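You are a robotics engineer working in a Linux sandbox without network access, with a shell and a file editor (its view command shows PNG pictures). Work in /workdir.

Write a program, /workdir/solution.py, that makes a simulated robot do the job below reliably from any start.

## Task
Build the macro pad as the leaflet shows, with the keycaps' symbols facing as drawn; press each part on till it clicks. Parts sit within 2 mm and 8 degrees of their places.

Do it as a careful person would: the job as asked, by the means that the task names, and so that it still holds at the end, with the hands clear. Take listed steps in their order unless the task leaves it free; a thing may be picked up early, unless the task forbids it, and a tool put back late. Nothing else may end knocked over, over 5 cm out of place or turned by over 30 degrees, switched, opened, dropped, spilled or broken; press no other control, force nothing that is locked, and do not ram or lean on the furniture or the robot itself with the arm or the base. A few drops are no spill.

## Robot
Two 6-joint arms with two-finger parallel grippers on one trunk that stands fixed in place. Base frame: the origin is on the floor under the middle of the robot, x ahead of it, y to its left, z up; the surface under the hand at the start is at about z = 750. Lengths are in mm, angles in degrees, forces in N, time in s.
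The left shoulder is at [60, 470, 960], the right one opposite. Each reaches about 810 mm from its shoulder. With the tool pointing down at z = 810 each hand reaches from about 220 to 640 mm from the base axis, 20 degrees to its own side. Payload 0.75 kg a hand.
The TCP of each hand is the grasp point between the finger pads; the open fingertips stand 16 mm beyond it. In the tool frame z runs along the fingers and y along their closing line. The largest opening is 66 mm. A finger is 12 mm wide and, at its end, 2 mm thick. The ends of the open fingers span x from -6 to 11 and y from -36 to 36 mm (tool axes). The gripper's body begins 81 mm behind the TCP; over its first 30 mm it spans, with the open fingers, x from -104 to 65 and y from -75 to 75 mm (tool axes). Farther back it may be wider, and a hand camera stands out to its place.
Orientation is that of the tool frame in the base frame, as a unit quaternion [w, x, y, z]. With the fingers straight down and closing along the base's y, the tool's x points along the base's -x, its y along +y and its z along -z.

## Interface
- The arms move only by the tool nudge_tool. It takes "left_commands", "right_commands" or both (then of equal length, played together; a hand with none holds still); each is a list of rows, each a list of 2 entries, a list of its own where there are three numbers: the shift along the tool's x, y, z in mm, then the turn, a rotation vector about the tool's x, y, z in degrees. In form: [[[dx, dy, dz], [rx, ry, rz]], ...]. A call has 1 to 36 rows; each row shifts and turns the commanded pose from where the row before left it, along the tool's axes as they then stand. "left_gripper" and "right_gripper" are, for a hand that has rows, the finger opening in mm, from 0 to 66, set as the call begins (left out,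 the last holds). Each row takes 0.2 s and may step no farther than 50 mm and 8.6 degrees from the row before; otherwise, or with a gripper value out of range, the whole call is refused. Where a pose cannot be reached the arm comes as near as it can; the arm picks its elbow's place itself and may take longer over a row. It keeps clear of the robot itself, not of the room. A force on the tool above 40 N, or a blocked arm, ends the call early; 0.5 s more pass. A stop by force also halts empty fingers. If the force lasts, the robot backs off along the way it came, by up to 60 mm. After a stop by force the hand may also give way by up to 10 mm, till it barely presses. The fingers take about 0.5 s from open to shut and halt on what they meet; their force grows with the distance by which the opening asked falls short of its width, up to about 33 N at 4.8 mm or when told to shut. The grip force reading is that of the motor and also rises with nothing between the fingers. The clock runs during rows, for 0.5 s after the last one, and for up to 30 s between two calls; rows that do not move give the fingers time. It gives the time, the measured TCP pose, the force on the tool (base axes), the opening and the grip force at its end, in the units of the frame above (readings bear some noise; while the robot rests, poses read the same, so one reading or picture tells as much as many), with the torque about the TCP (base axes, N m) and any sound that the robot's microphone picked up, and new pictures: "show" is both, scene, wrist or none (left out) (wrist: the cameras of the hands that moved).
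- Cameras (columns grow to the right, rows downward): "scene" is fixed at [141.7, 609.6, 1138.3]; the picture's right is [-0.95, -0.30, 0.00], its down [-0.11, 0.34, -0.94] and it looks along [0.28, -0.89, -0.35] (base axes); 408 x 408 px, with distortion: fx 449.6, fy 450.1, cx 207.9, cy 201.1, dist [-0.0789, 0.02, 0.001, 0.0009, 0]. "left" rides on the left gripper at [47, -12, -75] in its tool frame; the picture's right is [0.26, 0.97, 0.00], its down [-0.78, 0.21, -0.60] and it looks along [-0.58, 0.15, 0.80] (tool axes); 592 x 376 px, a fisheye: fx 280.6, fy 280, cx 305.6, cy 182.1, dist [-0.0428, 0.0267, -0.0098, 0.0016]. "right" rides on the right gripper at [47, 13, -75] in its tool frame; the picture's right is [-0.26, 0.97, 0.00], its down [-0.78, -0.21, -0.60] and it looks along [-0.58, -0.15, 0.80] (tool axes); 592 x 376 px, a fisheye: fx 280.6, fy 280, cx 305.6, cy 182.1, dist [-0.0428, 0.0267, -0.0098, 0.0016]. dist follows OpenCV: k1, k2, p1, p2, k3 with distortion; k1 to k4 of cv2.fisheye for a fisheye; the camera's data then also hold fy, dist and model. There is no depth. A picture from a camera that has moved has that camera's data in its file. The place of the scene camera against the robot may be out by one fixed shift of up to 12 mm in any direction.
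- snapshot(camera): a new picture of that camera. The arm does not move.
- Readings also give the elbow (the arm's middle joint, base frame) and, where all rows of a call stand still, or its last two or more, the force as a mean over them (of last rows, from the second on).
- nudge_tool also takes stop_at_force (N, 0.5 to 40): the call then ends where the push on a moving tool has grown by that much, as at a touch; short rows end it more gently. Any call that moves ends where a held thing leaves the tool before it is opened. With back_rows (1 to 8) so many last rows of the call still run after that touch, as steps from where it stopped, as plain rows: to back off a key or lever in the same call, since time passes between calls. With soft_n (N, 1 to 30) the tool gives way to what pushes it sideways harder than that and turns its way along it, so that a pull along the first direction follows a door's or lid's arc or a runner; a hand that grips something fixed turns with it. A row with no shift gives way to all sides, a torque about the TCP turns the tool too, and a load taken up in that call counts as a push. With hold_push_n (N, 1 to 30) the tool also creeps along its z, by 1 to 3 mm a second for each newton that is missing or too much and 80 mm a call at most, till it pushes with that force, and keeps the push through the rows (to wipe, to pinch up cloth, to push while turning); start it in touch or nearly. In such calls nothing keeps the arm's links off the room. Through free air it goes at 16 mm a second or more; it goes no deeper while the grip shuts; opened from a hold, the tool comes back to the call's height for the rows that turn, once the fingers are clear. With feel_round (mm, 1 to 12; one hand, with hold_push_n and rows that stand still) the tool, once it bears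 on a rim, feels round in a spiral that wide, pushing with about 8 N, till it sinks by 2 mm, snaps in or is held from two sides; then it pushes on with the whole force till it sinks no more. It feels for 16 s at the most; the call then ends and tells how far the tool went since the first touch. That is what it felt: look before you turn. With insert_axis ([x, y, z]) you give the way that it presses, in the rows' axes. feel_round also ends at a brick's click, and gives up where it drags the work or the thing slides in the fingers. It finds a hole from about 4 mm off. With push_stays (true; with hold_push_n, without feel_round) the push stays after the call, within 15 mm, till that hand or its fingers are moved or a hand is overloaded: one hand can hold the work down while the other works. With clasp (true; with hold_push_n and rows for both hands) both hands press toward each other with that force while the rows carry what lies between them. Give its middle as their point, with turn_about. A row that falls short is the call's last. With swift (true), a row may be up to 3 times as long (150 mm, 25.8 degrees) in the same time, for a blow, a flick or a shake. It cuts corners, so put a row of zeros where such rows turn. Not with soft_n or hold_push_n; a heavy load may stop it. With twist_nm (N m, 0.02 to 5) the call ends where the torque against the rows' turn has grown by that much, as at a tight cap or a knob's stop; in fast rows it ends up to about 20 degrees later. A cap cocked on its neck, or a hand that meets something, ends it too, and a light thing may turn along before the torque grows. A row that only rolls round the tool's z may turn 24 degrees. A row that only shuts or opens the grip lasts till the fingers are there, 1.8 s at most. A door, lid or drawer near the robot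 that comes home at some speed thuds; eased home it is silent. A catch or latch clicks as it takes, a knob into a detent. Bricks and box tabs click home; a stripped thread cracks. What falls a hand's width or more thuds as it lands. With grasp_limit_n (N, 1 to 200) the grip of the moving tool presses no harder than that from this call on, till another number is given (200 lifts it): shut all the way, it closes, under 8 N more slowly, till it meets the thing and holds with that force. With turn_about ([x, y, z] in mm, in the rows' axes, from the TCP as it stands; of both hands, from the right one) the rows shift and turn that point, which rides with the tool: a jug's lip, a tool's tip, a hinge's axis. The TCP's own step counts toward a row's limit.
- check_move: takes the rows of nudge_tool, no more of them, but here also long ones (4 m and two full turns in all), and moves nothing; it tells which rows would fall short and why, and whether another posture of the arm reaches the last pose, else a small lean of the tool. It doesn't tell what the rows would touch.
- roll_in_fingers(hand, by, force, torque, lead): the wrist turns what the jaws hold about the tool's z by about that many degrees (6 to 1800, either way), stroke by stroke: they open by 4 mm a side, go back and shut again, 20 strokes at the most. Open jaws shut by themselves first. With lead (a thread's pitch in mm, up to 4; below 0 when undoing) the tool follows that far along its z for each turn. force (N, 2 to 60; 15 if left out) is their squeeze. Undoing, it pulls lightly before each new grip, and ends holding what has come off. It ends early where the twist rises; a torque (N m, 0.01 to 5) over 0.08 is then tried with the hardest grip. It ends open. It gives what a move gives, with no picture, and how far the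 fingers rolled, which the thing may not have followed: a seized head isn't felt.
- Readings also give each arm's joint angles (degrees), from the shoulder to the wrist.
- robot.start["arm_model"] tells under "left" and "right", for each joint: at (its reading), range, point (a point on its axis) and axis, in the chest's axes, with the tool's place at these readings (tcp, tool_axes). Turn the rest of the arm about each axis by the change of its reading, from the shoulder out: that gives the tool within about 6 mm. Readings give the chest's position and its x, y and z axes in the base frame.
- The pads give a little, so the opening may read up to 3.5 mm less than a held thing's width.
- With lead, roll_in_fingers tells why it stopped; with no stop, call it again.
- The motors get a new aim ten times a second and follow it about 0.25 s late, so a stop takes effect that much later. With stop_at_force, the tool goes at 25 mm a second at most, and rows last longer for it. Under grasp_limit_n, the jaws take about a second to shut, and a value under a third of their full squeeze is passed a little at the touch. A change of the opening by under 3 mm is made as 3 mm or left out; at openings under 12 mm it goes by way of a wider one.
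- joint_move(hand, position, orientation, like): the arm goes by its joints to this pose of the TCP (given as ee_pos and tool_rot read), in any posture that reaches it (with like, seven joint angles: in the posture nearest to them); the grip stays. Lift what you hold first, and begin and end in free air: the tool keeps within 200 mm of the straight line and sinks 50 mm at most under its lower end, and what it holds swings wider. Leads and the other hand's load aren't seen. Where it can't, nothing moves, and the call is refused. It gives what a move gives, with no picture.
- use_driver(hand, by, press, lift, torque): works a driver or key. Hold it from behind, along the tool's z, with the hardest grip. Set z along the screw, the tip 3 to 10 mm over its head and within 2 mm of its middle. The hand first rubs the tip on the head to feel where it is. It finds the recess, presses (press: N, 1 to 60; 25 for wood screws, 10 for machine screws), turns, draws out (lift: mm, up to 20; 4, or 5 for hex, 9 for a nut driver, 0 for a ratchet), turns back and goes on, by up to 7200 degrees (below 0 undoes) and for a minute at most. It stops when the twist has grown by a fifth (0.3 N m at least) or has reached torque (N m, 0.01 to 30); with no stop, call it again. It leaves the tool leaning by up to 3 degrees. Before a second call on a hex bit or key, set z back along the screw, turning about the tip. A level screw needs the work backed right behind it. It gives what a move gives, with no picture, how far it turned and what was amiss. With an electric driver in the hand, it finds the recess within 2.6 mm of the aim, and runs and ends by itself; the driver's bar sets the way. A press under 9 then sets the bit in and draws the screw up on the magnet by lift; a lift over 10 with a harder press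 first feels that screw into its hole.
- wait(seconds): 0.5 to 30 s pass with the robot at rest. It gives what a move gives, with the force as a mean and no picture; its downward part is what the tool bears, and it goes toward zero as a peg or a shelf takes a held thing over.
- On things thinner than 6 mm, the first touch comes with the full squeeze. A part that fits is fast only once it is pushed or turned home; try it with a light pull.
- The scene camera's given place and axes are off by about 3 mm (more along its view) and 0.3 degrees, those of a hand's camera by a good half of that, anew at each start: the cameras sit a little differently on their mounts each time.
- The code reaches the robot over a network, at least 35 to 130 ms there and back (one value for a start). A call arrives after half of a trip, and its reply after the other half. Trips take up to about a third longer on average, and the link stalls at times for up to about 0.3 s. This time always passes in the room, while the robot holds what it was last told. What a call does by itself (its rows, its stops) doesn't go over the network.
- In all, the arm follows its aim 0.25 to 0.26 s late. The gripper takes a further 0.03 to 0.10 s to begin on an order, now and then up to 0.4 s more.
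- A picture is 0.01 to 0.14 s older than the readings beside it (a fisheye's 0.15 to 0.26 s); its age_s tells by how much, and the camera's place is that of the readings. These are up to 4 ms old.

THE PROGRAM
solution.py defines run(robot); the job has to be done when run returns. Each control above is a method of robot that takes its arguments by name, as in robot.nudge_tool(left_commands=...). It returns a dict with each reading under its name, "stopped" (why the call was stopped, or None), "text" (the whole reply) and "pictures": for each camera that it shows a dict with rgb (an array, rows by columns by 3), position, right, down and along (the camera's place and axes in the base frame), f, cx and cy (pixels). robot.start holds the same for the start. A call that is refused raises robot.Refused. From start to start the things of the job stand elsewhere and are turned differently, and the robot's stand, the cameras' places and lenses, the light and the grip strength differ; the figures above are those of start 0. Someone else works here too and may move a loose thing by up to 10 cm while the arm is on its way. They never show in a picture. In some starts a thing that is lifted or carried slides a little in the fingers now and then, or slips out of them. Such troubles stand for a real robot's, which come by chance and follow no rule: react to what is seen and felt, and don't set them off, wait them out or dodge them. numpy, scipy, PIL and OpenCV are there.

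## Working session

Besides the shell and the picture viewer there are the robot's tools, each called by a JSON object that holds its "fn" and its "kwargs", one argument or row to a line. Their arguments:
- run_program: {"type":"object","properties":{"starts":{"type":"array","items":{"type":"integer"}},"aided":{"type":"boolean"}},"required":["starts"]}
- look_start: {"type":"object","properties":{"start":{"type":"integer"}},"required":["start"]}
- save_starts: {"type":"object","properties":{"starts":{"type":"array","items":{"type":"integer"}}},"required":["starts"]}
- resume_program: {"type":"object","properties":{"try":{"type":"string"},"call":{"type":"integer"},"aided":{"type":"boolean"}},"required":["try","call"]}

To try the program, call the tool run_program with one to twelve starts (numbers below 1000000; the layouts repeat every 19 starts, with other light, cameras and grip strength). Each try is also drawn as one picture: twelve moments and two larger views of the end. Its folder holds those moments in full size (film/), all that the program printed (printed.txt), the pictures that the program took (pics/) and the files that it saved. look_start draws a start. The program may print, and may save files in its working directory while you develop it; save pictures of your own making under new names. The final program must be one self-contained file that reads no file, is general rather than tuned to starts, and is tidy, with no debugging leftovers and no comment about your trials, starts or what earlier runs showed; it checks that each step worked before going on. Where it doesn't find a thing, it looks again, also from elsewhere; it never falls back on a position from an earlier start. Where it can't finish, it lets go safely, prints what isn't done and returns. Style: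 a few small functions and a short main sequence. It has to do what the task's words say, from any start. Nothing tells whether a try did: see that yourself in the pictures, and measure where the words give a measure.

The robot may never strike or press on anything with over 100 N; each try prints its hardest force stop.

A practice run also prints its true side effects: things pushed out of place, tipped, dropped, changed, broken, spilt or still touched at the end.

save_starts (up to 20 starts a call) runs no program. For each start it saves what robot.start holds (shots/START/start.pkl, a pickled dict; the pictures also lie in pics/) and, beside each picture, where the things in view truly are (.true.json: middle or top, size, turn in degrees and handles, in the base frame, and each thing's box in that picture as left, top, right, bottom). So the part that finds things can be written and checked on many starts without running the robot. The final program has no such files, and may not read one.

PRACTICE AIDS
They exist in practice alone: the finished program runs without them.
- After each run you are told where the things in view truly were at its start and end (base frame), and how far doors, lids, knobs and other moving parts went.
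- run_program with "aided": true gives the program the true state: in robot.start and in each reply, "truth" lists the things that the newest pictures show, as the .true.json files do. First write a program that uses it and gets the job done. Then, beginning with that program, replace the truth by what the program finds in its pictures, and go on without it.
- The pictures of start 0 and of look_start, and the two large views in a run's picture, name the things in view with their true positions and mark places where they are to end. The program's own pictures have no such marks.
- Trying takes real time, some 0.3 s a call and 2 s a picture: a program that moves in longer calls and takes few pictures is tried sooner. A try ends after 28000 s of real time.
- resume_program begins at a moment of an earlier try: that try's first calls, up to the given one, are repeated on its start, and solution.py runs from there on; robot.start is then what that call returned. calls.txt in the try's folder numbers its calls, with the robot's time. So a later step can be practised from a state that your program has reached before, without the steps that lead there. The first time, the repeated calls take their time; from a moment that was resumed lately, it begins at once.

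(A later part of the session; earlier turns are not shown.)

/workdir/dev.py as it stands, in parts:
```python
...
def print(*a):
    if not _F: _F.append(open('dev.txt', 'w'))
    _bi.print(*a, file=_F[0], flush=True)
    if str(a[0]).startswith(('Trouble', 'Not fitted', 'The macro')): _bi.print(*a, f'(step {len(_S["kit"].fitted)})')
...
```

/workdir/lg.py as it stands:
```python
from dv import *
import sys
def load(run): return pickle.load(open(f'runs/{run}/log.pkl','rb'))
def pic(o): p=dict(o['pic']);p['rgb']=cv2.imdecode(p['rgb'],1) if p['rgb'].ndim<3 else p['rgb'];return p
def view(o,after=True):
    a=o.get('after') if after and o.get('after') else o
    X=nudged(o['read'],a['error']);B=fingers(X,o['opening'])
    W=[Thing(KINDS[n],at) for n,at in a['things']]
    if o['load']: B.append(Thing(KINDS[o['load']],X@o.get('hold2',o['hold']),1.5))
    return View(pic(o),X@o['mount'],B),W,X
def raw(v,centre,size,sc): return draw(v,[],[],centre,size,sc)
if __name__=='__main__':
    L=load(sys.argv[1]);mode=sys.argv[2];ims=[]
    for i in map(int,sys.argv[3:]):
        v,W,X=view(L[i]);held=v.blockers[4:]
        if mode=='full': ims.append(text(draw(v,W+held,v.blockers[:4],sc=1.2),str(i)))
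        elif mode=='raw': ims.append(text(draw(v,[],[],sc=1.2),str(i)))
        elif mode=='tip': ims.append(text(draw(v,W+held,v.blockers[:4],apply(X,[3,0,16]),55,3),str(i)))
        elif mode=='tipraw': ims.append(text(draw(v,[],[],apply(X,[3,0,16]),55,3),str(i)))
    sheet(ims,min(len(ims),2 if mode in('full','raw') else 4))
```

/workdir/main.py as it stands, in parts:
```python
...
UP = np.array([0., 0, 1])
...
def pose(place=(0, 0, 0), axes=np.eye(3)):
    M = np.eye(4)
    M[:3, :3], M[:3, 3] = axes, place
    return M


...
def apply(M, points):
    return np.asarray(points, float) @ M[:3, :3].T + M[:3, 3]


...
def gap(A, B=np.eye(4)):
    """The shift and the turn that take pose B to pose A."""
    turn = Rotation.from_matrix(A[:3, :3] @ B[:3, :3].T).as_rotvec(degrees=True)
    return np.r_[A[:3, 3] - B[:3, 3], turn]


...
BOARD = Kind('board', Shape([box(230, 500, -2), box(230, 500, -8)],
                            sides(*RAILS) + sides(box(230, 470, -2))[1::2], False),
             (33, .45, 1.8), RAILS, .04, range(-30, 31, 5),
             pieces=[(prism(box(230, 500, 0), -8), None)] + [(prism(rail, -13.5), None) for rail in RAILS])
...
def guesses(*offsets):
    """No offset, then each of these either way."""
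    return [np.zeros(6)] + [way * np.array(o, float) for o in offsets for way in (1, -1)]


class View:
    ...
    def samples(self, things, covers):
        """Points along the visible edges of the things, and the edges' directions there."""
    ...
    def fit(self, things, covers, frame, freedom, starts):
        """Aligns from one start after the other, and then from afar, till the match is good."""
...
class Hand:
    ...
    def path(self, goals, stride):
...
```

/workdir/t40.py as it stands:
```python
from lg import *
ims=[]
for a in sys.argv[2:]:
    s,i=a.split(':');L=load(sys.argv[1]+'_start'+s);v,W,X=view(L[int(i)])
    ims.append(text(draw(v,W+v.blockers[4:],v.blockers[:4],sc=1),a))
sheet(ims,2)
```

View /workdir/v/m.png

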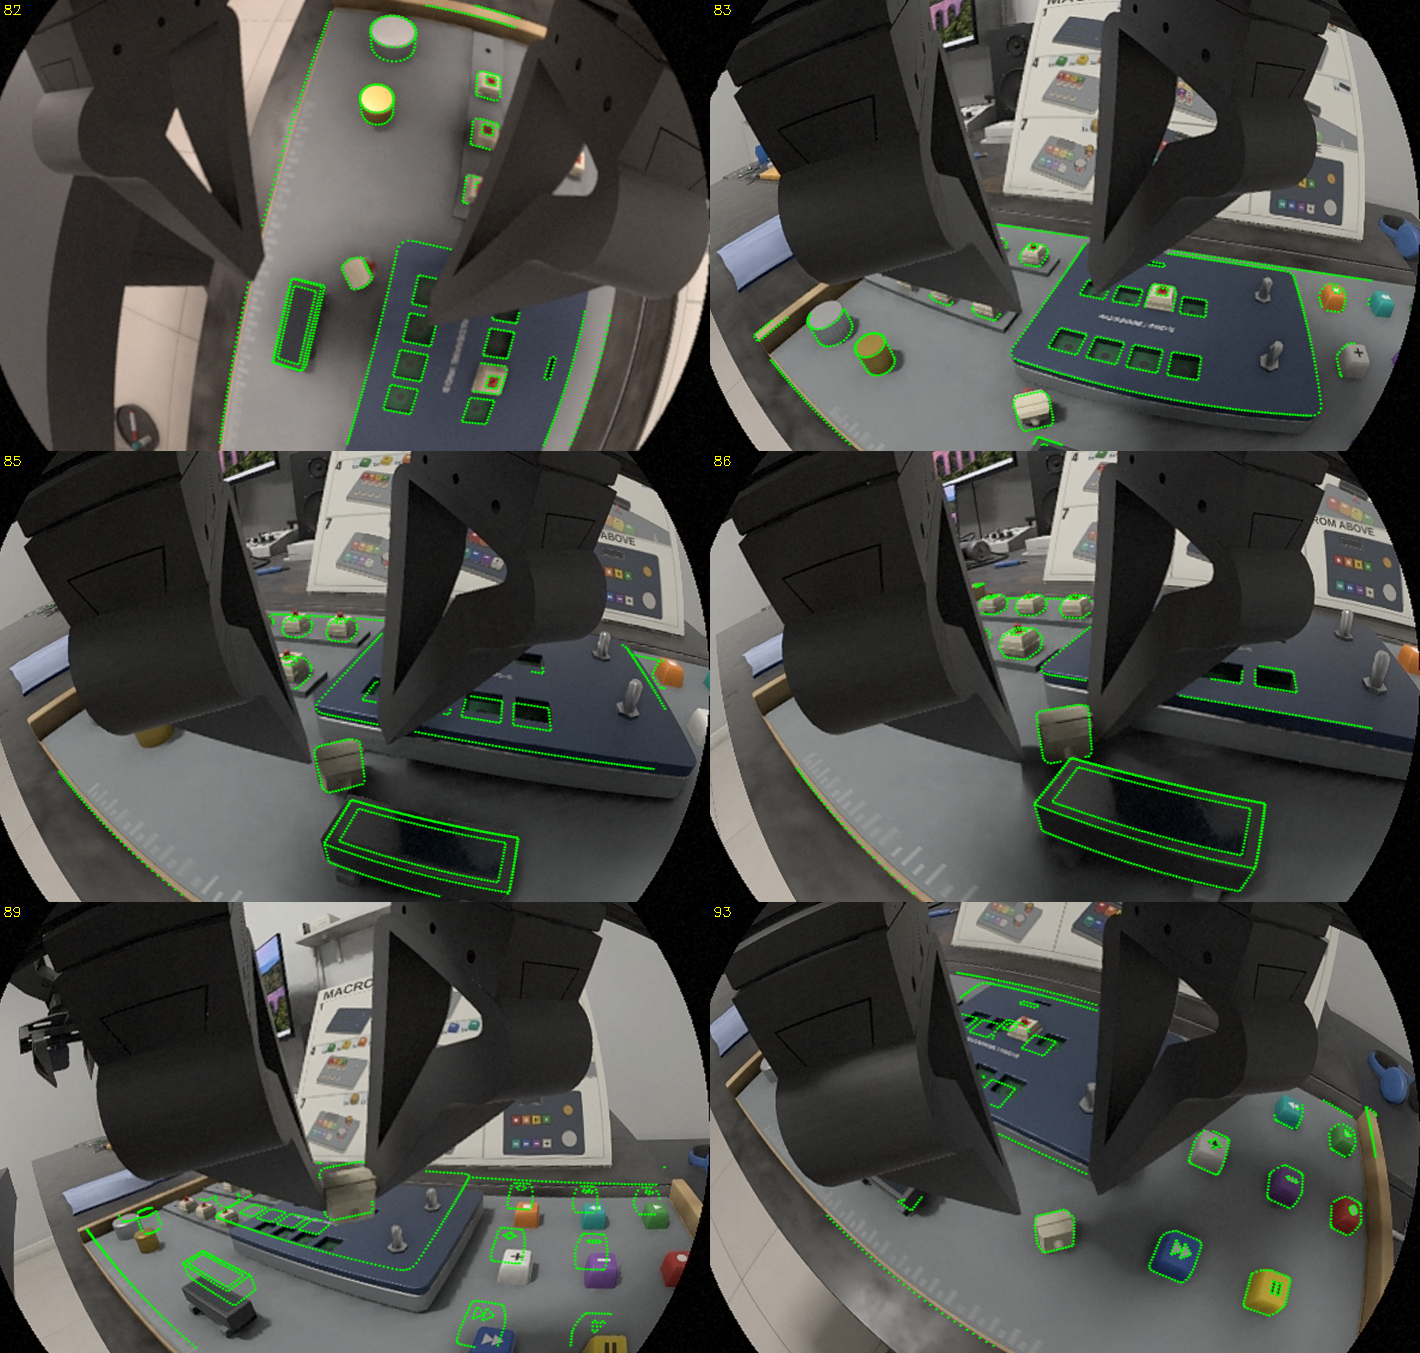

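```bash
cd /workdir && grep -h "orient#" runs/037_*/dev.txt | sed 's/.*\[\([0-9.]*\)\] err.*/\1/' | sort -n | head -12 | tr '\n' ' '; echo; for s in 1012 1013; do echo "### $s"; grep -vE "sight#|mount|SURVEY" runs/037_start$s/dev.txt | cut -c1-190 | grep -vE "^  (TOP|RELAX|SQUEEZE)|hold|TEXT" | sed -n '/DROP/,$p' | head -90; done
```

```text
0.19 0.28 0.43 0.45 0.46 0.49 0.5 0.55 0.57 0.6 0.64 0.65 
### 1012
DROP [454. 128. 824.]
Trouble: dropped on purpose
RECOVER 1 c74
HUNT switch
  orient#38 c117 [0.84] err [-1.5  1.7 -0.5 -0.2  2.3 -0. ] roll 92 95.4
  INSPECT#38 c117 t=228 [0.84] [423. 117. 766.] score 0.97 switch [421.8 116.9 765.7] tilt 138 yaw 141 | key switch [423.0, 118.0, 766.0] yaw -37.0 tilt 147
===== 0 switch [421.8 116.9 765.7] tilt 138 yaw 141 c117 TURN left tilt 0 stretch 508 roll 32 at [425. 116. 779.] open 28 cost 169 crowd 0
  orient#39 c119 [0.71] err [0.5 7.2 0.2 0.1 1.6 1.1] roll 34 34.2
  look#40 c121 t=238 [0.75, 0.96] err [-0.2  6.8  0.3  0.   1.3  1.3] switch [418.1 121.2 772.5] 140.6 tip [ 9.4 -6.1 29.2]
  look#41 c123 t=240 [0.86, 0.96] err [0.  5.4 0.4 1.7 1.2 1.4] switch [418.4 121.  772.5] 139.4 tip [ 7.2 -5.   7.9]
     settle 18 [-0.65  0.03 -0.54] lag [ 0.7 -0.2 -0.1]
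  look#42 c142 t=257 [0.87, 0.95] err [0.3 5.6 0.6 1.6 1.3 1.4] switch [418.6 120.9 772.6] 139.8 tip [ 9.5 -4.8 -9.1]
  GRIP left 14.6 13.2 moved [ 0.  -0.3  0.1] tip [-2.4   2.3  13.74] key switch [424.0, 117.0, 767.0] yaw -14.0 tilt 135
SET DOWN c143
   put left tilt -40 stretch 382 roll 109 at [327.  40. 781.] switch [331.5  35.7 767.1] tilt 102 yaw 59
  orient#43 c146 [0.43] err [0.5 7.2 0.2 0.1 1.6 1.1] roll 89 79.2
     settle 5 [ 0.24 -0.16 -0.53] lag [-1.   2.3 -4.9]
  orient#45 c157 [0.74] err [-0.6  4.2 -2.7  0.5  2.6  0.1] roll 108 111.9
  INSPECT#45 c157 t=288 [0.74] [332.  36. 767.] score 0.9 switch [345.9  30.1 765.3] tilt 118 yaw 114 | key switch [347.0, 30.0, 765.0] yaw -62.0 tilt 118
===== 0 switch [345.9  30.1 765.3] tilt 118 yaw 114 c158 TURN right tilt -42 stretch 515 roll 103 at [349.  24. 777.] open 25 cost 64 crowd 0
  orient#46 c161 [0.73] err [ 2.1 -3.8  0.7 -0.7  3.9 -3.9] roll 99 -98.8
  look#47 c163 t=307 [0.66, 0.93] err [ 2.7 -3.6  3.1 -0.9  3.8 -3.8] switch [340.8  40.2 769.5] 111.1 tip [ 7.4 -3.7 37.8]
  look#48 c165 t=309 [0.46, 0.8] err [ 2.7 -3.6  1.  -0.9  3.8 -3.8] switch [341.1  36.9 769.5] 118.4 tip [ 4.7  2.2 14.4]
     settle 12 [ 0.34 -0.01  0.4 ] lag [-0.1 -0.5 -0.3]
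  look#49 c178 t=321 [0.76, 0.88] err [ 3.2 -3.7  1.1 -0.9  4.  -4.1] switch [341.7  37.1 769.6] 118.1 tip [ 1.1 -2.2 -3.8]
  GRIP right 14.8 12.5 moved [0.3 0.6 1.4] tip [2.11 0.37 4.03] key switch [347.0, 30.0, 766.0] yaw -64.0 tilt 118
SET DOWN c179
   put right tilt 36 stretch 338 roll -62 at [ 331. -150.  775.] switch [ 330.9 -140.3  766.4] tilt 41 yaw 88
  orient#50 c183 [0.87] err [ 1.4 -2.8  1.4  0.7  3.5 -4.3] roll -65 72.9
     settle 4 [-0.13  0.46 -0.58] lag [-2.5 -3.3 -5.7]
  orient#52 c193 [0.84] err [ 0.  -3.1  0.2  0.2  3.1 -4.6] roll -84 91.5
  INSPECT#52 c193 t=351 [0.84] [ 331. -140.  766.] score 0.97 switch [ 331.9 -139.8  766.1] tilt 30 yaw 90 | key switch [334.0, -140.0, 766.0] yaw -89.0 tilt 32
===== 0 switch [ 331.9 -139.8  766.1] tilt 30 yaw 90 c193 FIT right tilt -0 stretch 426 roll -142 at [ 331. -137.  783.] open 24 cost 49 crowd 0
  orient#53 c195 [0.95] err [-0.  -4.9  0.3 -0.   2.  -5.7] roll -141 140.3
  look#54 c197 t=357 [0.86, 0.89] err [ 0.3 -4.8  0.2 -0.1  1.8 -5.8] switch [ 332.  -144.7  758.6] 0.0 tip [ 2.5  8.9 44.5]
  look#55 c199 t=359 [0.88, 0.96] err [-0.2 -4.6 -2.5 -0.4  1.7 -5.9] switch [ 332.5 -143.1  758.5] 0.2 tip [-0.5  4.9 21.6]
     settle 10 [-0.27 -0.26 -0.27] lag [-2.9 -2.4 -2.9]
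  look#56 c210 t=369 [0.71, 0.88] err [ 0.  -5.  -2.3 -0.4  1.6 -6.6] switch [ 332.7 -143.1  758.4] -0.6 tip [0.3 6.1 8.7]
  GRIP right 13.2 13.4 moved [-0.5 -1.3 -1.5] tip [ 0.    0.64 10.59] key switch [334.0, -140.0, 766.0] yaw -90.0 tilt 32
  look#57 c214 t=376 [0.89, 0.98] err [ 1.  -4.1  0.1  0.2  3.4 -4.4] pad [421.7 -69.  775.4] -0.1 tip 
  look#58 c216 t=378 [0.94, 0.97] err [ 1.4 -4.   0.1  0.1  3.5 -4.5] pad [421.7 -69.  775.4] -0.1 tip 
     settle 5 [ 0.    0.02 -0.93] lag [-1.7 -2.6 -5.6]
  look#59 c222 t=384 [0.95, 0.97] err [ 1.4 -4.   0.1  0.2  3.4 -4.4] pad [421.7 -69.  775.4] -0.1 tip 
  PUSH c224 switch feel [ 0.4  0.8  1.   3.  -1.8 -0.2] [-3.5, -2.5, 2.5] 12.9 dt 2.5 clicked True
===== 1 switch [402.9 146.2 767.6] tilt 0 yaw -1 c228 FIT left tilt 30 stretch 408 roll 83 at [403. 152. 784.] open 24 cost 57 crowd 0
  look#60 c230 t=400 [0.84, 0.98] err [-0.3  0.8  0.1  0.1  2.9 -0.2] switch [402.6 146.2 758.6] -0.9 tip [-2.8 -1.4 75.8]
  look#61 c232 t=402 [0.77, 0.97] err [-0.7  0.3 -0.4 -0.8  2.4 -0. ] switch [402.6 146.2 758.6] -1.0 tip [ 0.  -3.9 29.9]
     settle 4 [-0.23 -0.52 -0.53] lag [ 0.   3.2 -6.2]
  look#62 c237 t=407 [0.72, 0.88] err [-0.6 -0.2 -0.8 -1.6  2.1  0.2] switch [402.5 146.3 758.6] -0.4 tip [ 0.4 -1.1 10.1]
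  GRIP left 13.2 13.3 moved [-0.3  0.1 -0.5] tip [-0.01 -1.13 10.14] key switch [403.0, 147.0, 768.0] yaw -90.0 tilt 0
DROP [413.  57. 821.]
Trouble: dropped on purpose
RECOVER 1 c241
HUNT switch
  orient#80 c284 [0.69] err [-1.2  1.8 -0.9  0.8  2.4  0.1] roll 103 105.9
  INSPECT#80 c284 t=501 [0.69] [423.  71. 766.] score 0.83 switch [423.3  71.  765.2] tilt 107 yaw -40 | key switch [424.0, 72.0, 765.0] yaw 56.0 tilt 105
===== 1 switch [423.3  71.  765.2] tilt 107 yaw -40 c284 TURN left tilt -25 stretch 454 roll 24 at [421.  73. 779.] open 25 cost 67 crowd 0.5
  orient#81 c286 [0.57] err [ 2.6  9.  -3.2 -0.4  2.3  1.6] roll 25 23.8
  look#82 c288 t=513 [0.6, 0.68] err [ 3.   8.2 -3.6  0.1  2.3  1.5] switch [430.3  66.3 767.7] -39.0 tip [-3.3  2.6 31. ]
  look#83 c290 t=515 [0.83, 0.82] err [ 2.9  7.3 -3.6  1.   1.4  1.7] switch [430.5  66.4 767.7] -36.1 tip [-3.3  3.9 13.6]
     settle 23 [0.26 0.48 0.8 ] lag [ 0.2  9.7 -5. ]
  look#84 c314 t=536 [0.54, 0.94] err [ 2.9  7.3 -4.3  1.   1.4  1.7] switch [429.4  66.3 767.7] -35.3 tip [-1.9  1.5 -1.2]
     settle 23 [ 0.31 -1.66  1.06] lag [ 0.5  0.1 -3.8]
  look#85 c338 t=555 [0.44, 0.94] err [ 2.9  7.3 -4.3  1.   1.4  1.7] switch [429.3  66.7 767.7] -33.0 tip [-2.7  3.  -1.4]
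     settle 23 [-1.16  0.7   0.87] lag [-7.1  2.3 -4.9]
  look#86 c362 t=575 [0.48, 0.91] err [ 2.9  7.3 -3.8  1.   1.4  1.7] switch [430.1  66.1 767.7] -32.0 tip [-2.2  1.8 -0.9]
     settle 23 [ 0.84 -0.58  0.95] lag [-0.8 -2.  -3.5]
  GRIP left 14.8 14.5 moved [-0.3 -2.   0. ] tip [2.95 0.   5.17] key switch [424.0, 71.0, 766.0] yaw 57.0 tilt 105
SET DOWN c386
   put left tilt 30 stretch 543 roll 134 at [ 331. -100.  776.] switch [ 331.  -108.3  766.1] tilt 51 yaw -89
  orient#87 c389 [0.82] err [ 0.5  6.8 -4.6  1.9  2.2  0.4] roll 138 138.0
     settle 23 [ 0.27 -1.03  1.19] lag [-4.   1.  -3.8]
  orient#89 c419 [0.79] err [ 0.6 -3.4  0.3  0.2  3.4 -4.5] roll -89 96.3
  INSPECT#89 c419 t=641 [0.79] [ 331. -108.  766.] score 0.84 switch [ 330.3 -118.   765.5] tilt 114 yaw 85 | key switch [332.0, -119.0, 765.0] yaw -178.0 tilt 105
===== 1 switch [ 330.3 -118.   765.5] tilt 114 yaw 85 c419 TURN right tilt -42 stretch 332 roll 129 at [ 330. -124.  778.] open 25 cost 40 crowd 0
Not fitted: 1
cpu 66
### 1013
DROP [396.  -6. 835.]
Trouble: dropped on purpose
RECOVER 1 c42
HUNT switch
  orient#21 c68 [0.93] err [ 3.1  0.3  2.5  0.8 -0.  -0.9] roll -111 112.3
  INSPECT#21 c68 t=134 [0.93] [403. -47. 766.] score 0.98 switch [402.  -48.2 766.2] tilt 31 yaw 64 | key switch [401.0, -51.0, 766.0] yaw -24.0 tilt 32
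===== 0 switch [402.  -48.2 766.2] tilt 31 yaw 64 c68 FIT right tilt -1 stretch 548 roll -167 at [403. -45. 783.] open 24 cost 125 crowd 0
  orient#22 c70 [0.88] err [ 1.1  2.2  1.8  0.7  0.7 -0.2] roll -167 166.6
  look#23 c72 t=140 [0.84, 0.89] err [ 1.   2.1  1.7  0.8  0.8 -0.2] switch [399.7 -52.7 758.7] -24.7 tip [ 5.2  7.2 44.4]
  look#24 c74 t=143 [0.87, 0.91] err [ 1.1  1.9  1.1  0.9  0.7 -0.2] switch [400.1 -52.1 758.6] -25.2 tip [ 3.4  3.3 20.8]
     settle 22 [-0.48 -0.16 -1.73] lag [-2.   2.2  2.9]
  look#25 c97 t=162 [0.82, 0.88] err [ 0.8  2.   1.   1.   1.2 -0.3] switch [400.1 -52.2 758.6] -25.1 tip [2.8 6.1 9.9]
     settle 5 [0.52 0.4  0.62] lag [-1.3  2.7  5.2]
  look#26 c103 t=167 [0.77, 0.92] err [ 0.8  2.   0.5  1.   1.4 -0.3] switch [400.3 -52.  758.6] -25.0 tip [2.1 5.2 7.2]
Trouble: a move was stopped (stopped in row 2 (right hand): the held thing left the tool; the commanded pose is now the measured one)
RECOVER 2 c104
HUNT switch
  orient#46 c152 [0.9] err [ 2.6  0.3  2.3  0.9 -0.1 -0.8] roll -110 112.1
  INSPECT#46 c152 t=269 [0.9] [402. -47. 766.] score 0.98 switch [401.3 -48.9 766. ] tilt 30 yaw 64 | key switch [401.0, -51.0, 766.0] yaw -24.0 tilt 32
===== 0 switch [401.3 -48.9 766. ] tilt 30 yaw 64 c152 FIT right tilt -0 stretch 546 roll -167 at [403. -46. 783.] open 24 cost 122 crowd 0
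  orient#47 c154 [0.82] err [ 0.8  1.8  1.3  0.8  0.9 -0.2] roll -166 166.1
  look#48 c156 t=276 [0.74, 0.92] err [ 0.5  1.1  1.5  1.   0.5 -0.3] switch [399.1 -53.7 758.5] -24.6 tip [ 4.4  8.3 48.7]
  look#49 c158 t=279 [0.77, 0.94] err [ 0.5  1.5 -0.   1.2  0.7 -0.4] switch [399.7 -52.9 758.5] -24.6 tip [ 2.9  5.2 24.4]
     settle 5 [ 0.29 -0.19  0.47] lag [ 0.6 -0.2 -4.1]
  look#50 c164 t=285 [0.63, 0.93] err [ 0.4  1.2  0.7  1.1  1.8 -0.7] switch [399.3 -53.4 758.5] -24.8 tip [2.6 6.3 8.5]
  GRIP right 13.2 14.1 moved [ 1.6  1.1 -0.3] tip [ 0.    1.11 10.83] key switch [402.0, -50.0, 766.0] yaw -25.0 tilt 32
  look#51 c168 t=292 [0.9, 0.99] err [ 2.5  0.8  2.3  0.8  0.1 -1. ] pad [ 394.6 -137.4  775.4] -0.6 tip 
  look#52 c170 t=295 [0.92, 1.0] err [ 2.6  0.2  2.2  0.5  0.1 -1.1] pad [ 394.6 -137.5  775.4] -0.6 tip 
     settle 11 [0.01 0.36 0.49] lag [-0.2  0.7 -3.9]
  look#53 c182 t=306 [0.87, 0.94] err [ 2.3  0.4  2.4  0.3 -0.2 -1.2] pad [ 394.5 -137.5  775.4] -0.6 tip 
  PUSH c184 switch feel [ 0.7  1.7  1.2  2.7 -1.4 -1.3] [-1.5, -0.9, 2.6] 12.9 dt 4.7 clicked True
===== 1 switch [376.8  78.2 767.5] tilt 0 yaw 1 c186 FIT right tilt 30 stretch 545 roll -127 at [377.  72. 784.] open 24 cost 44 crowd 0
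  look#54 c189 t=320 [0.9, 0.94] err [ 3.8  0.7  2.7  1.   0.2 -0.8] switch [376.9  78.  758.6] -0.8 tip [ 1.8 -0.2 74.6]
  look#55 c191 t=323 [0.9, 1.0] err [ 3.7  0.9  2.4  0.6 -0.  -0.8] switch [376.9  77.9 758.6] -1.4 tip [ 3.8  0.9 28.1]
     settle 17 [0.17 0.39 0.78] lag [0.8 2.2 3.4]
  look#56 c209 t=338 [0.82, 0.93] err [ 3.8  1.   2.2  0.5  0.3 -0.9] switch [376.9  77.9 758.6] -1.0 tip [-0.2  0.6  9.5]
  GRIP right 13.2 13.0 moved [0.9 0.9 2. ] tip [-0.01  0.65  9.49] key switch [376.0, 77.0, 770.0] yaw -90.0 tilt 4
DROP [389. -17. 841.]
Trouble: dropped on purpose
RECOVER 1 c213
HUNT switch
  orient#76 c261 [0.88] err [ 2.9  0.4  2.5  0.7 -0.  -0.8] roll -113 114.6
  INSPECT#76 c261 t=446 [0.88] [418. -29. 766.] score 0.8 switch [420.2 -30.1 765.4] tilt 82 yaw 167 | key switch [418.0, -33.0, 766.0] yaw 5.0 tilt 75
===== 1 switch [420.2 -30.1 765.4] tilt 82 yaw 167 c261 TURN right tilt 30 stretch 502 roll 98 at [411. -30. 775.] open 25 cost 51 crowd 0
  orient#77 c264 [0.88] err [ 0.4 -0.3  0.1  0.6  1.2 -0.2] roll 104 -104.5
  look#78 c266 t=463 [0.85, 0.81] err [ 0.5 -0.3  0.2  0.4  1.1 -0.3] switch [429.4 -29.5 764.7] 151.3 tip [-8.3  0.4 33.4]
  look#79 c268 t=465 [0.84, 0.8] err [ 0.1 -0.5 -0.7  0.2  1.1 -0.4] switch [428.7 -29.9 764.3] 178.4 tip [-7.3  0.5 15.1]
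     settle 18 [-0.71  0.25 -0.18] lag [-0.3  2.5  1. ]
  look#80 c287 t=481 [0.81, 0.81] err [ 0.4 -0.5 -0.3  0.5  1.6 -0.1] switch [428.9 -29.7 764.1] 177.1 tip [-10.6  -1.   -3.1]
  GRIP right 14.9 15.2 moved [0.3 0.5 0.8] tip [ 4.57  0.06 10.09] key switch [435.0, -29.0, 768.0] yaw -90.0 tilt 0
SET DOWN c288
   put right tilt -20 stretch 395 roll 140 at [ 306. -209.  780.] switch [ 303.7 -208.3  766.4] tilt 29 yaw 164
  orient#81 c291 [0.8] err [-0.1  2.5  3.5  0.7  0.7 -0.6] roll 137 -135.7
     settle 13 [-0.37 -0.76 -0.76] lag [ -3.1  -3.7 -10.1]
  orient#83 c311 [0.8] err [ 0.7  0.   1.9  0.8 -0.2 -1.1] roll -71 82.8
  INSPECT#83 c311 t=523 [0.8] [ 304. -208.  766.] score 0.94 switch [ 300.7 -206.1  766.1] tilt 32 yaw 163 | key switch [302.0, -210.0, 766.0] yaw -14.0 tilt 32
===== 1 switch [ 300.7 -206.1  766.1] tilt 32 yaw 163 c311 FIT right tilt -2 stretch 344 roll -64 at [ 297. -206.  783.] open 24 cost 72 crowd 0
  orient#84 c313 [0.85] err [-1.6  2.3  1.2  0.9  0.5 -0.6] roll -64 63.4
  look#85 c315 t=532 [0.76, 0.76] err [-1.7  1.7  1.8  1.1  0.3 -0.5] switch [ 306.  -207.   758.7] 76.9 tip [-4.8  3.1 46. ]
  look#86 c317 t=534 [0.81, 0.92] err [-1.5  1.7  1.4  0.9  0.7 -0.5] switch [ 305.3 -207.1  758.5] 77.0 tip [-4.   4.3 26. ]
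     settle 3 [ 0.53  0.05 -0.45] lag [-1.3 -3.6 -4.5]
  look#87 c321 t=538 [0.87, 0.92] err [-1.2  1.6  1.4  0.7  0.5 -0.5] switch [ 305.1 -207.   758.4] 76.2 tip [-6.4  0.8  8.6]
     settle 22 [-0.09 -0.54  0.33] lag [-1.1 -2.5 -1.5]
  look#88 c344 t=558 [0.83, 0.85] err [-1.4  1.7  2.1  0.6  0.5 -0.6] switch [ 305.4 -207.   758.3] 76.6 tip [-6.5  1.7  8.9]
  GRIP right 13.2 12.9 moved [-0.2 -0.6 -0.3] tip [ 0.    1.43 11.07] key switch [302.0, -210.0, 766.0] yaw -14.0 tilt 33
  look#89 c348 t=567 [0.93, 0.99] err [ 2.6  0.5  2.2  0.6  0.1 -0.9] pad [ 394.9 -137.4  775.5] -0.6 tip 
  look#90 c350 t=570 [0.95, 0.99] err [ 2.4  0.1  2.3  0.5 -0.  -1. ] pad [ 394.9 -137.4  775.5] -0.6 tip 
     settle 17 [-0.21  0.45  0.33] lag [ 1.6  0.7 -1.2]
  look#91 c368 t=586 [0.93, 0.98] err [ 2.2  0.2  2.1  0.4  0.  -0.9] pad [ 394.9 -137.4  775.5] -0.6 tip 
  PUSH c370 switch feel [ 0.   1.5 -1.1  3.6  2.2  0.7] [-0.7, -0.4, 1.9] 12.9 dt 6.5 clicked True
Not fitted: 0
cpu 61
```

```bash
cd /workdir && python lg.py 037_start1012 tip 80 83 84 86 87 88 43 44 && cp v/m.png v/a.png && python lg.py 037_start1012 tipraw 80 83 84 86 87 88 43 44 && python -c "
import cv2,numpy as np
cv2.imwrite('v/m.png',np.vstack([cv2.imread('v/a.png'),cv2.imread('v/m.png')]))"; python - <<'EOF'
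import sys; sys.path.insert(0,'/workdir')
from lg import *
L=load('037_start1012')
for i in (80,86,87,88,89,42,43,44,45): print(i,[(t['centre'],t['yaw'],t['tilt']) for t in L[i]['truth'] if 'switch' in t['name'] and t['tilt']>8])
EOF
```

```text
80 [([424.0, 72.0, 765.0], 56.0, 105)]
86 [([425.0, 72.0, 765.0], 56.0, 105)]
87 [([331.0, -107.0, 818.0], -179.0, 53)]
88 [([334.0, -112.0, 783.0], -179.0, 51)]
89 [([332.0, -119.0, 765.0], -178.0, 105)]
42 [([423.0, 118.0, 766.0], -37.0, 147)]
43 [([344.0, 39.0, 827.0], -67.0, 97)]
44 [([347.0, 32.0, 791.0], -72.0, 94)]
45 [([347.0, 30.0, 765.0], -62.0, 118)]
```

View /workdir/v/m.png

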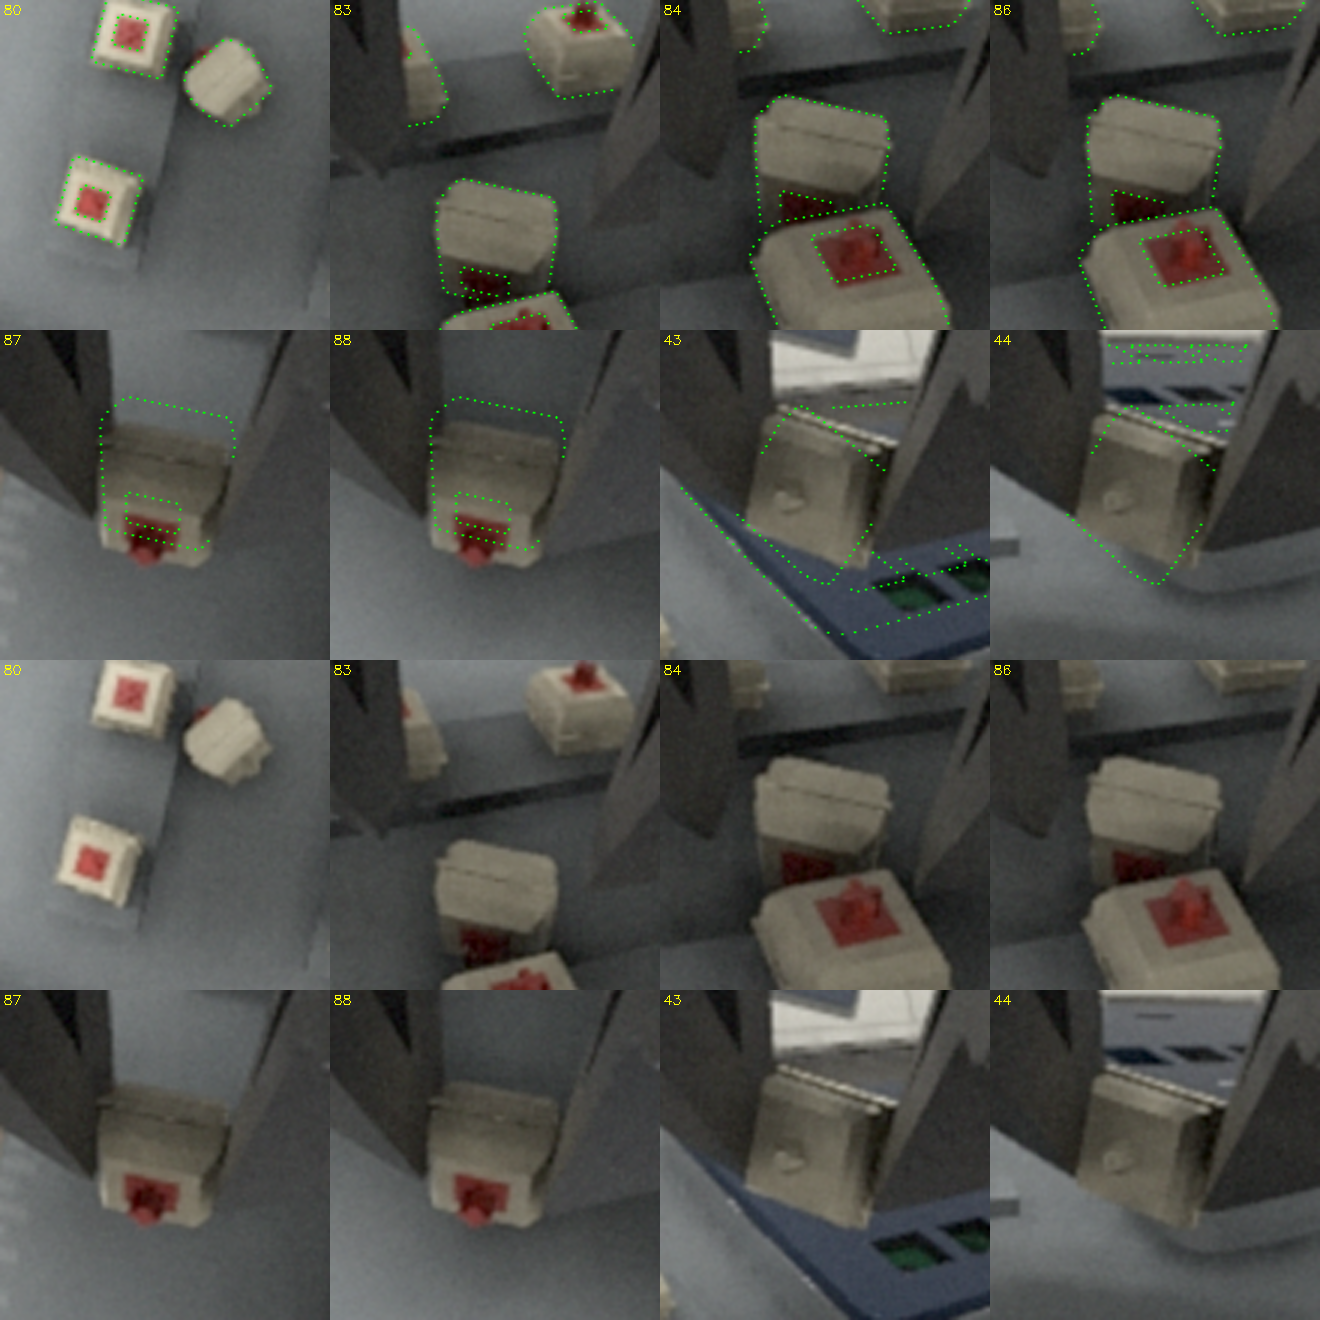

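```bash
cd /workdir && for s in 5016 5002; do echo "### $s"; grep -vE "sight#|mount|SURVEY" runs/037_start$s/dev.txt | cut -c1-170 | grep -vE "^  (TOP|RELAX|SQUEEZE)|hold|TEXT|orient" | sed -n '/DROP/,$p' | head -22; done; python t40.py 037 5016:11 5016:14 5002:13 5002:16
```

```text
### 5016
DROP [346. -74. 819.]
Trouble: dropped on purpose
RECOVER 1 c30
HUNT display
  INSPECT#27 c72 t=138 [0.89] [497.  23. 763.] score 0.67 display [497.   37.9 756.6] tilt 46 yaw -179 | key switch [435.0, 55.0, 768.0] yaw -90.0 tilt 0
  INSPECT#28 c75 t=146 [0.92] [ 445. -171.  763.] score 0.29 display [ 432.9 -169.2  763.1] tilt 88 yaw -97 | orange keycap [447.0, -203.0, 764.0] yaw -90.0 tilt 0
  INSPECT#29 c77 t=149 [0.92] [497. -41. 763.] score 0.72 display [506.3 -29.8 756.7] tilt 38 yaw 152 | key switch [435.0, 20.0, 768.0] yaw -90.0 tilt 0
  INSPECT#30 c80 t=157 [0.93] [497.  99. 763.] score 0.69 display [497.2 117.3 756.7] tilt 47 yaw -180 | key switch [435.0, 125.0, 768.0] yaw -90.0 tilt 0
  INSPECT#31 c82 t=161 [0.8] [257.  75. 763.] score 0.65 display [248.2  58.  756.6] tilt 43 yaw -0 | key switch [375.0, 55.0, 768.0] yaw -90.0 tilt 0
===== 0 display [506.3 -29.8 756.7] tilt 38 yaw 152 c83 TURN right tilt -42 stretch 531 roll -87 at [500. -30. 769.] open 58 cost 633 crowd 16.9
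  look#33 c87 t=175 [0.38, 0.44] err [-1.8  0.1  0.7  1.7  0.3 -0.8] display [512.5 -32.9 747.7] 152.1 tip [-1.1  2.4 43.1]
  look#34 c89 t=177 [0.41, 0.39] err [-1.8  0.1  0.7  1.7  0.3 -0.8] display [512.5 -32.9 747.7] 152.1 tip [-1.3  1.5 23.8]
     settle 22 [ 0.31 -1.17 -0.49] lag [-0.5 -8.  -4.4]
  look#35 c112 t=196 [0.34, 0.64] err [-1.8  0.1  1.8  1.7  0.3 -0.8] display [524.1 -43.8 746.8] 153.9 tip [-12.6  15.4  12.4]
     settle 23 [ 1.23 -1.68  1.71] lag [ 1.6 -2.2  3.1]
  look#36 c136 t=221 [0.31, 0.45] err [-1.8  0.1 -2.3  1.7  0.3 -0.8] display [524.1 -43.8 746.8] 153.9 tip [0.1 5.3 8. ]
     settle 22 [-1.2  -0.9  -3.02] lag [-1.4 -1.3 -3.7]
  look#37 c159 t=240 [0.45, 0.65] err [-1.8  0.1  0.1  1.7  0.3 -0.8] display [525.  -43.3 746.3] 158.5 tip [ 1.6  3.9 15.5]
     settle 23 [ 0.79 -1.5   0.95] lag [  6.7 -11.5  -5.3]
  look#38 c186 t=267 [0.51, 0.49] err [-1.8  0.1 -2.3  1.7  0.3 -0.8] display [525.  -43.3 746.3] 158.5 tip [ 0.5  3.8 21.7]
     settle 5 [-0.04  0.22 -0.48] lag [1.7 0.5 0.6]
  look#39 c192 t=273 [0.59, 0.53] err [-2.7  1.2 -2.4  2.6 -0.  -1.5] display [525.  -43.3 746.3] 158.5 tip [1.8 4.3 9.2]
### 5002
DROP [408. -65. 809.]
Trouble: dropped on purpose
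RECOVER 1 c57
HUNT display
  INSPECT#29 c100 t=183 [0.87] [ 266. -150.  766.] score 0.68 display [ 256.6 -143.5  759.6] tilt 36 yaw 162 | blue keycap [355.0, -197.0, 764.0] yaw -90.0 tilt 0
  INSPECT#30 c102 t=188 [0.88] [527. -35. 766.] score 0.74 display [541.3 -26.  759.6] tilt 40 yaw -97 | key switch [463.0, 27.0, 768.0] yaw -90.0 tilt 0
  INSPECT#31 c104 t=192 [0.94] [ 266. -210.  766.] score 0.71 display [ 254.7 -194.3  759.4] tilt 42 yaw -56 | blue keycap [355.0, -197.0, 764.0] yaw -90.0 tilt 0
  INSPECT#32 c106 t=196 [0.91] [ 526. -129.  766.] score 0.78 display [ 536.3 -125.5  759.5] tilt 41 yaw -18 | orange keycap [475.0, -197.0, 764.0] yaw -90.0 tilt 0
===== 0 display [ 536.3 -125.5  759.5] tilt 41 yaw -18 c106 TURN right tilt -25 stretch 523 roll -61 at [ 534. -125.  773.] open 58 cost 100 crowd 0
  look#34 c110 t=205 [0.48, 0.44] err [ 0.6 -4.7  1.6  0.7  3.5 -4.1] display [ 529.3 -123.2  750.9] -18.0 tip [14.7 -2.1 45.8]
  look#35 c112 t=207 [0.65, 0.59] err [-0.9 -5.1  7.2  2.6  2.7 -4.8] display [ 524.5 -113.   750.9] -18.6 tip [ 17.9 -12.2  32.3]
     settle 24 [1.57 0.62 1.53] lag [-6.8  5.1 -0.2]
  look#36 c137 t=228 [0.74, 0.72] err [-1.6 -4.8 -0.7  1.7  2.5 -4.9] display [ 522.7 -109.6  750.8] -17.7 tip [11.8 -6.7  6.3]
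     settle 12 [-0.26  0.33  0.27] lag [-0.7  0.5 -1.1]
  look#37 c150 t=238 [0.74, 0.79] err [-1.3 -4.2 -8.8  1.5  2.6 -5.2] display [ 525.3 -107.2  751. ] -11.2 tip [10.3 -4.6 -0.5]
     settle 19 [-0.04 -0.3   0.17] lag [-1.5 -0.6  0.6]
  look#38 c170 t=254 [0.61, 0.88] err [-5.2 -3.1 -7.6  1.8  3.  -5.5] display [ 528.4 -100.7  750.5] -10.6 tip [ 5.7 -4.8  8.9]
     settle 3 [ 0.73 -0.27  0.02] lag [ 0.4 -1.  -1.5]
  look#39 c177 t=263 [0.68, 0.95] err [-6.2 -2.8 -6.4  1.9  3.5 -5.5] display [529.8 -95.9 750.1] -10.0 tip [ 8.9 -8.4  8.7]
     settle 22 [0.3  0.15 1.45] lag [0.4 0.1 5.5]
  look#40 c200 t=281 [0.74, 0.93] err [-7.2 -2.5 -5.   2.1  4.8 -5.7] display [529.4 -89.  750.2] -11.2 tip [10.  -6.1  8.2]
     settle 5 [-0.14 -0.04 -0.52] lag [-1.4  1.9 -1.3]
```

View /workdir/v/m.png

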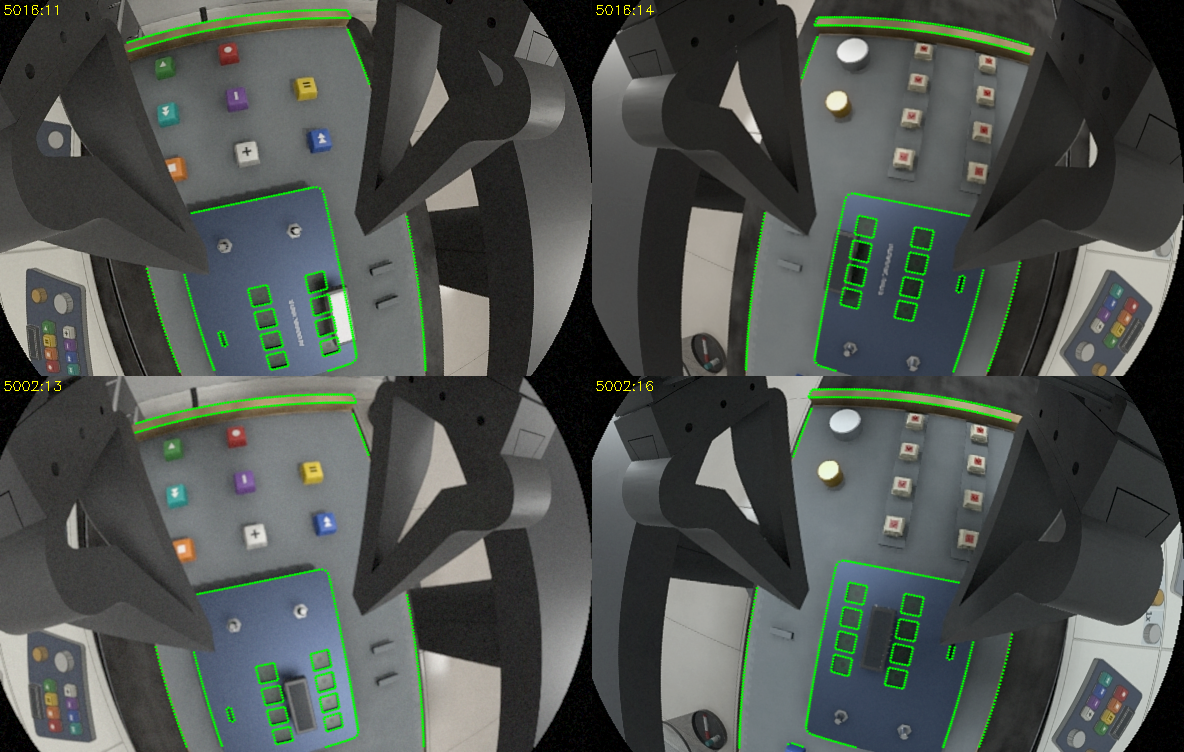

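```bash
cd /workdir && python -c "import scipy;print(scipy.__version__)"; grep "orient#" runs/037_*/dev.txt | sed 's/runs.037_start//; s/.dev.txt: *orient#/:/' | awk '{gsub(/[\[\]]/,"",$3); if ($3<0.7) print $1,$3}' | tr '\n' ';'; cat > t62.py <<'EOF'
# orient replayed with other settings
from t57 import *
import re
for f in sorted(glob.glob('runs/037_*/dev.txt')):
    run=f.split('/')[1];L=None
    for l in open(f):
        m=re.match(r'  orient#(\d+) \S+ \[([\d.]+)\]',l)
        if m and float(m[2])<.72:
            L=L or load(run);o=L[int(m[1])];v,W,X=view(o,False);T=[t for t in W if t.kind is not BOARD];frame=pose(apply(X,30*UP));out=[]
            for things,fr,st in [(T,[4,4,3,1.5,1.5,1.5],6*np.eye(6)[:2]),(T,[6,6,6,3,3,3],6*np.eye(6)[:3]),(W,[6,6,6,3,3,3],6*np.eye(6)[:3]),(T,[6,6,6,3,3,3],np.diag([8,8,8,4,4,4]))]:
                q,mv=v.fit(things,v.blockers,frame,fr,guesses(*st));out.append(f'{q:.2f} {gap(inv(mv)@X,X).round(0)}')
            print(run[9:],m[1],len(v.samples(T,v.blockers)[0]),' | '.join(out))
EOF
python t62.py
```

```text
1.16.1
1012:43 0.43;1012:80 0.69;1012:81 0.57;1015:89 0.28;1015:91 0.55;1015:92 0.65;1015:96 0.19;2000:101 0.67;2000:125 0.64;2002:46 0.6;2002:67 0.67;2002:112 0.66;2002:114 0.66;3002:41 0.68;3002:61 0.67;3002:83 0.65;3002:129 0.66;5002:33 0.46;5002:69 0.49;5002:92 0.69;5016:32 0.45;5016:68 0.5;1012 39 435 0.71 [ 2.  6.  1.  0. -1.  1.] | 0.71 [ 2.  6.  1.  0. -1.  1.] | 0.70 [ 2.  5.  2.  1. -0.  1.] | 0.71 [ 2.  6.  1.  0. -1.  1.]
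1012 43 629 0.43 [12.  3.  1. -1.  1.  0.] | 0.44 [12.  3.  0. -1.  1.  0.] | 0.39 [12.  2. -5. -1. -2. -0.] | 0.45 [12.  3. -1. -1.  0.  0.]
1012 80 665 0.69 [-1. -1.  1. -1. -0. -0.] | 0.79 [-0.  0. -0. -1. -0.  0.] | 0.76 [-0. -1.  1. -0.  0. -0.] | 0.77 [-1.  0.  0. -1. -0.  0.]
1012 81 542 0.57 [ 4.  7. -2. -1. -0.  2.] | 0.57 [ 4.  7. -2. -1. -0.  1.] | 0.56 [ 3.  6. -0. -0. -0.  1.] | 0.54 [ 3.  5. -1.  2. -0.  1.]
1015 89 720 0.28 [11.  3.  2. -1.  2. -1.] | 0.30 [12.  3.  2. -1.  2. -1.] | 0.32 [10.  0.  1. -0.  1. -0.] | 0.28 [ 2.  4.  8. -1. -0. -1.]
1015 91 430 0.55 [ 4.  3.  1. -0.  4.  0.] | 0.56 [ 5.  2.  1.  0.  4. -0.] | 0.60 [-2.  2.  2.  1.  0.  0.] | 0.56 [ 5.  2.  1.  0.  4. -0.]
1015 92 591 0.65 [-5.  3.  3. -0.  1.  1.] | 0.66 [-5.  3.  3. -0.  1.  1.] | 0.73 [-6.  2.  3. -0.  1.  1.] | 0.66 [-6.  2.  3. -0.  1.  1.]
1015 96 731 0.19 [ 2.  1. -4.  0. -0.  1.] | 0.19 [ 2.  2. -4.  0. -1.  1.] | 0.20 [ 1.  2. -4.  0. -1.  1.] | 0.19 [ 2.  2. -4.  0. -1.  1.]
2000 101 306 0.67 [-2. -0. -2.  1. -1.  0.] | 0.68 [-2. -0. -2.  1. -1.  0.] | 0.65 [-0.  0.  2. -0.  0.  0.] | 0.69 [-2. -0. -2.  1. -1.  0.]
2000 125 283 0.64 [-1.  1. -2.  0. -1. -0.] | 0.63 [-1.  1. -2.  0. -1. -0.] | 0.65 [-1.  0.  0. -0. -0.  0.] | 0.63 [-1.  1. -2.  0. -1. -0.]
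2002 46 461 0.60 [ 1.  0.  3. -1.  2. -0.] | 0.59 [ 1.  1.  3. -1.  2. -0.] | 0.65 [-0.  0.  1. -1.  1. -0.] | 0.59 [ 1.  1.  3. -1.  2. -0.]
2002 67 486 0.67 [-2. -0. -0. -0. -1. -0.] | 0.67 [-2. -0. -0. -0. -1. -0.] | 0.63 [-1.  0.  2. -1.  0. -0.] | 0.68 [-2. -0. -1. -0. -1. -0.]
2002 70 491 0.71 [ 0.  1.  1. -0.  0. -0.] | 0.71 [ 0.  1.  1. -0.  0. -0.] | 0.74 [ 0.  0.  0. -0.  0.  0.] | 0.71 [ 0.  1.  1. -0.  0. -0.]
2002 90 466 0.70 [-2.  1.  1. -1.  0. -0.] | 0.58 [ 2.  1.  5. -1.  3. -0.] | 0.75 [-2.  0. -0. -0. -0. -0.] | 0.73 [-2.  1.  1. -1.  0. -0.]
2002 112 478 0.66 [-2.  1.  0. -0.  0. -0.] | 0.60 [ 2.  1.  5. -1.  3. -0.] | 0.65 [-2.  1.  0. -0. -0. -0.] | 0.60 [ 2.  1.  5. -1.  3. -0.]
2002 114 489 0.66 [ 0. -0. -0.  0. -0.  0.] | 0.65 [ 0. -0. -0.  0. -0.  0.] | 0.71 [-0. -0. -1.  0. -0.  0.] | 0.65 [ 0. -0. -0.  0. -0.  0.]
2014 41 513 0.70 [ 0. -0.  1.  0.  0.  0.] | 0.71 [ 0. -0.  1.  0.  0.  0.] | 0.76 [ 1. -0.  2.  0.  1.  0.] | 0.71 [ 0. -0.  1.  0.  0.  0.]
3002 41 456 0.68 [ 0.  1.  0. -0. -0.  0.] | 0.68 [ 0.  1.  0. -0. -0.  0.] | 0.63 [-1.  1.  1. -0. -1.  0.] | 0.68 [ 0.  1.  0. -0. -0.  0.]
3002 61 457 0.67 [ 0.  1. -0. -0. -0.  0.] | 0.67 [ 0.  1. -0. -0. -0.  0.] | 0.67 [-1.  2.  0. -1. -1.  0.] | 0.67 [ 0.  1. -0. -0. -0.  0.]
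3002 83 466 0.65 [ 1.  1.  0. -0.  0.  0.] | 0.66 [ 1.  1.  0. -0.  0.  0.] | 0.67 [-1.  2.  0. -1. -1.  0.] | 0.66 [ 1.  1.  0. -0.  0.  0.]
3002 84 606 0.71 [-0. -1. -0.  0.  0. -0.] | 0.71 [-0. -1. -0.  0.  0. -0.] | 0.66 [-1. -1. -0.  0. -0. -0.] | 0.71 [-0. -1. -0.  0.  0. -0.]
3002 106 421 0.70 [ 1. -0.  0.  0. -0.  0.] | 0.70 [ 1. -1.  0.  0. -0.  0.] | 0.68 [-0. -0.  2.  0. -1.  0.] | 0.70 [ 1. -1.  0.  0. -0.  0.]
3002 126 594 0.70 [ 1. -0.  0.  0.  0.  0.] | 0.71 [ 1. -0.  0.  0.  0.  0.] | 0.66 [ 1.  0.  1. -0.  0.  0.] | 0.71 [ 1. -0.  0.  0.  0.  0.]
3002 129 458 0.66 [ 0.  1.  0. -0. -0.  0.] | 0.66 [ 0.  1.  0. -0. -0.  0.] | 0.69 [-1.  1.  1. -0. -1.  0.] | 0.66 [ 0.  1.  0. -0. -0.  0.]
5002 33 299 0.46 [ 0. -0.  0.  0.  0. -1.] | 0.57 [-4. -3.  1.  2. -4. -1.] | 0.56 [ 3. -0. -2. -0.  2. -2.] | 0.54 [ 2. -2. -8.  1.  2. -0.]
5002 69 140 0.49 [-0.  0. -0. -0. -0.  0.] | 0.50 [-1.  1.  0. -1. -0.  1.] | 0.57 [ 4. -1. -3.  0.  0. -2.] | 0.50 [-1.  1.  0. -1. -0.  1.]
5002 92 119 0.69 [ 4.  1. -1.  0.  1. -0.] | 0.86 [-0.  0.  1. -0. -0. -0.] | 0.80 [ 3. -1.  4.  1.  1. -0.] | 0.72 [ 4.  0. -1.  0.  1.  0.]
5002 95 571 0.71 [-1. -5. -3.  1. -3. -1.] | 0.70 [-1. -5. -4.  1. -3. -1.] | 0.61 [-1. -5.  3.  1. -5. -1.] | 0.70 [-1. -5. -4.  1. -3. -1.]
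5016 32 123 0.45 [-1.  5. -0.  1. -0. -1.] | 0.37 [ 1.  0. -0. -1.  0.  1.] | 0.56 [-11.  -4.  10.   1.   0.   0.] | 0.37 [ 1.  0. -0. -1.  0.  1.]
5016 68 322 0.50 [-5.  1.  0. -1. -0. -0.] | 0.53 [-5.  1. -0. -1. -0. -0.] | 0.53 [-2. -1.  6.  1.  3.  1.] | 0.53 [-5.  1. -0. -1. -0. -0.]
```

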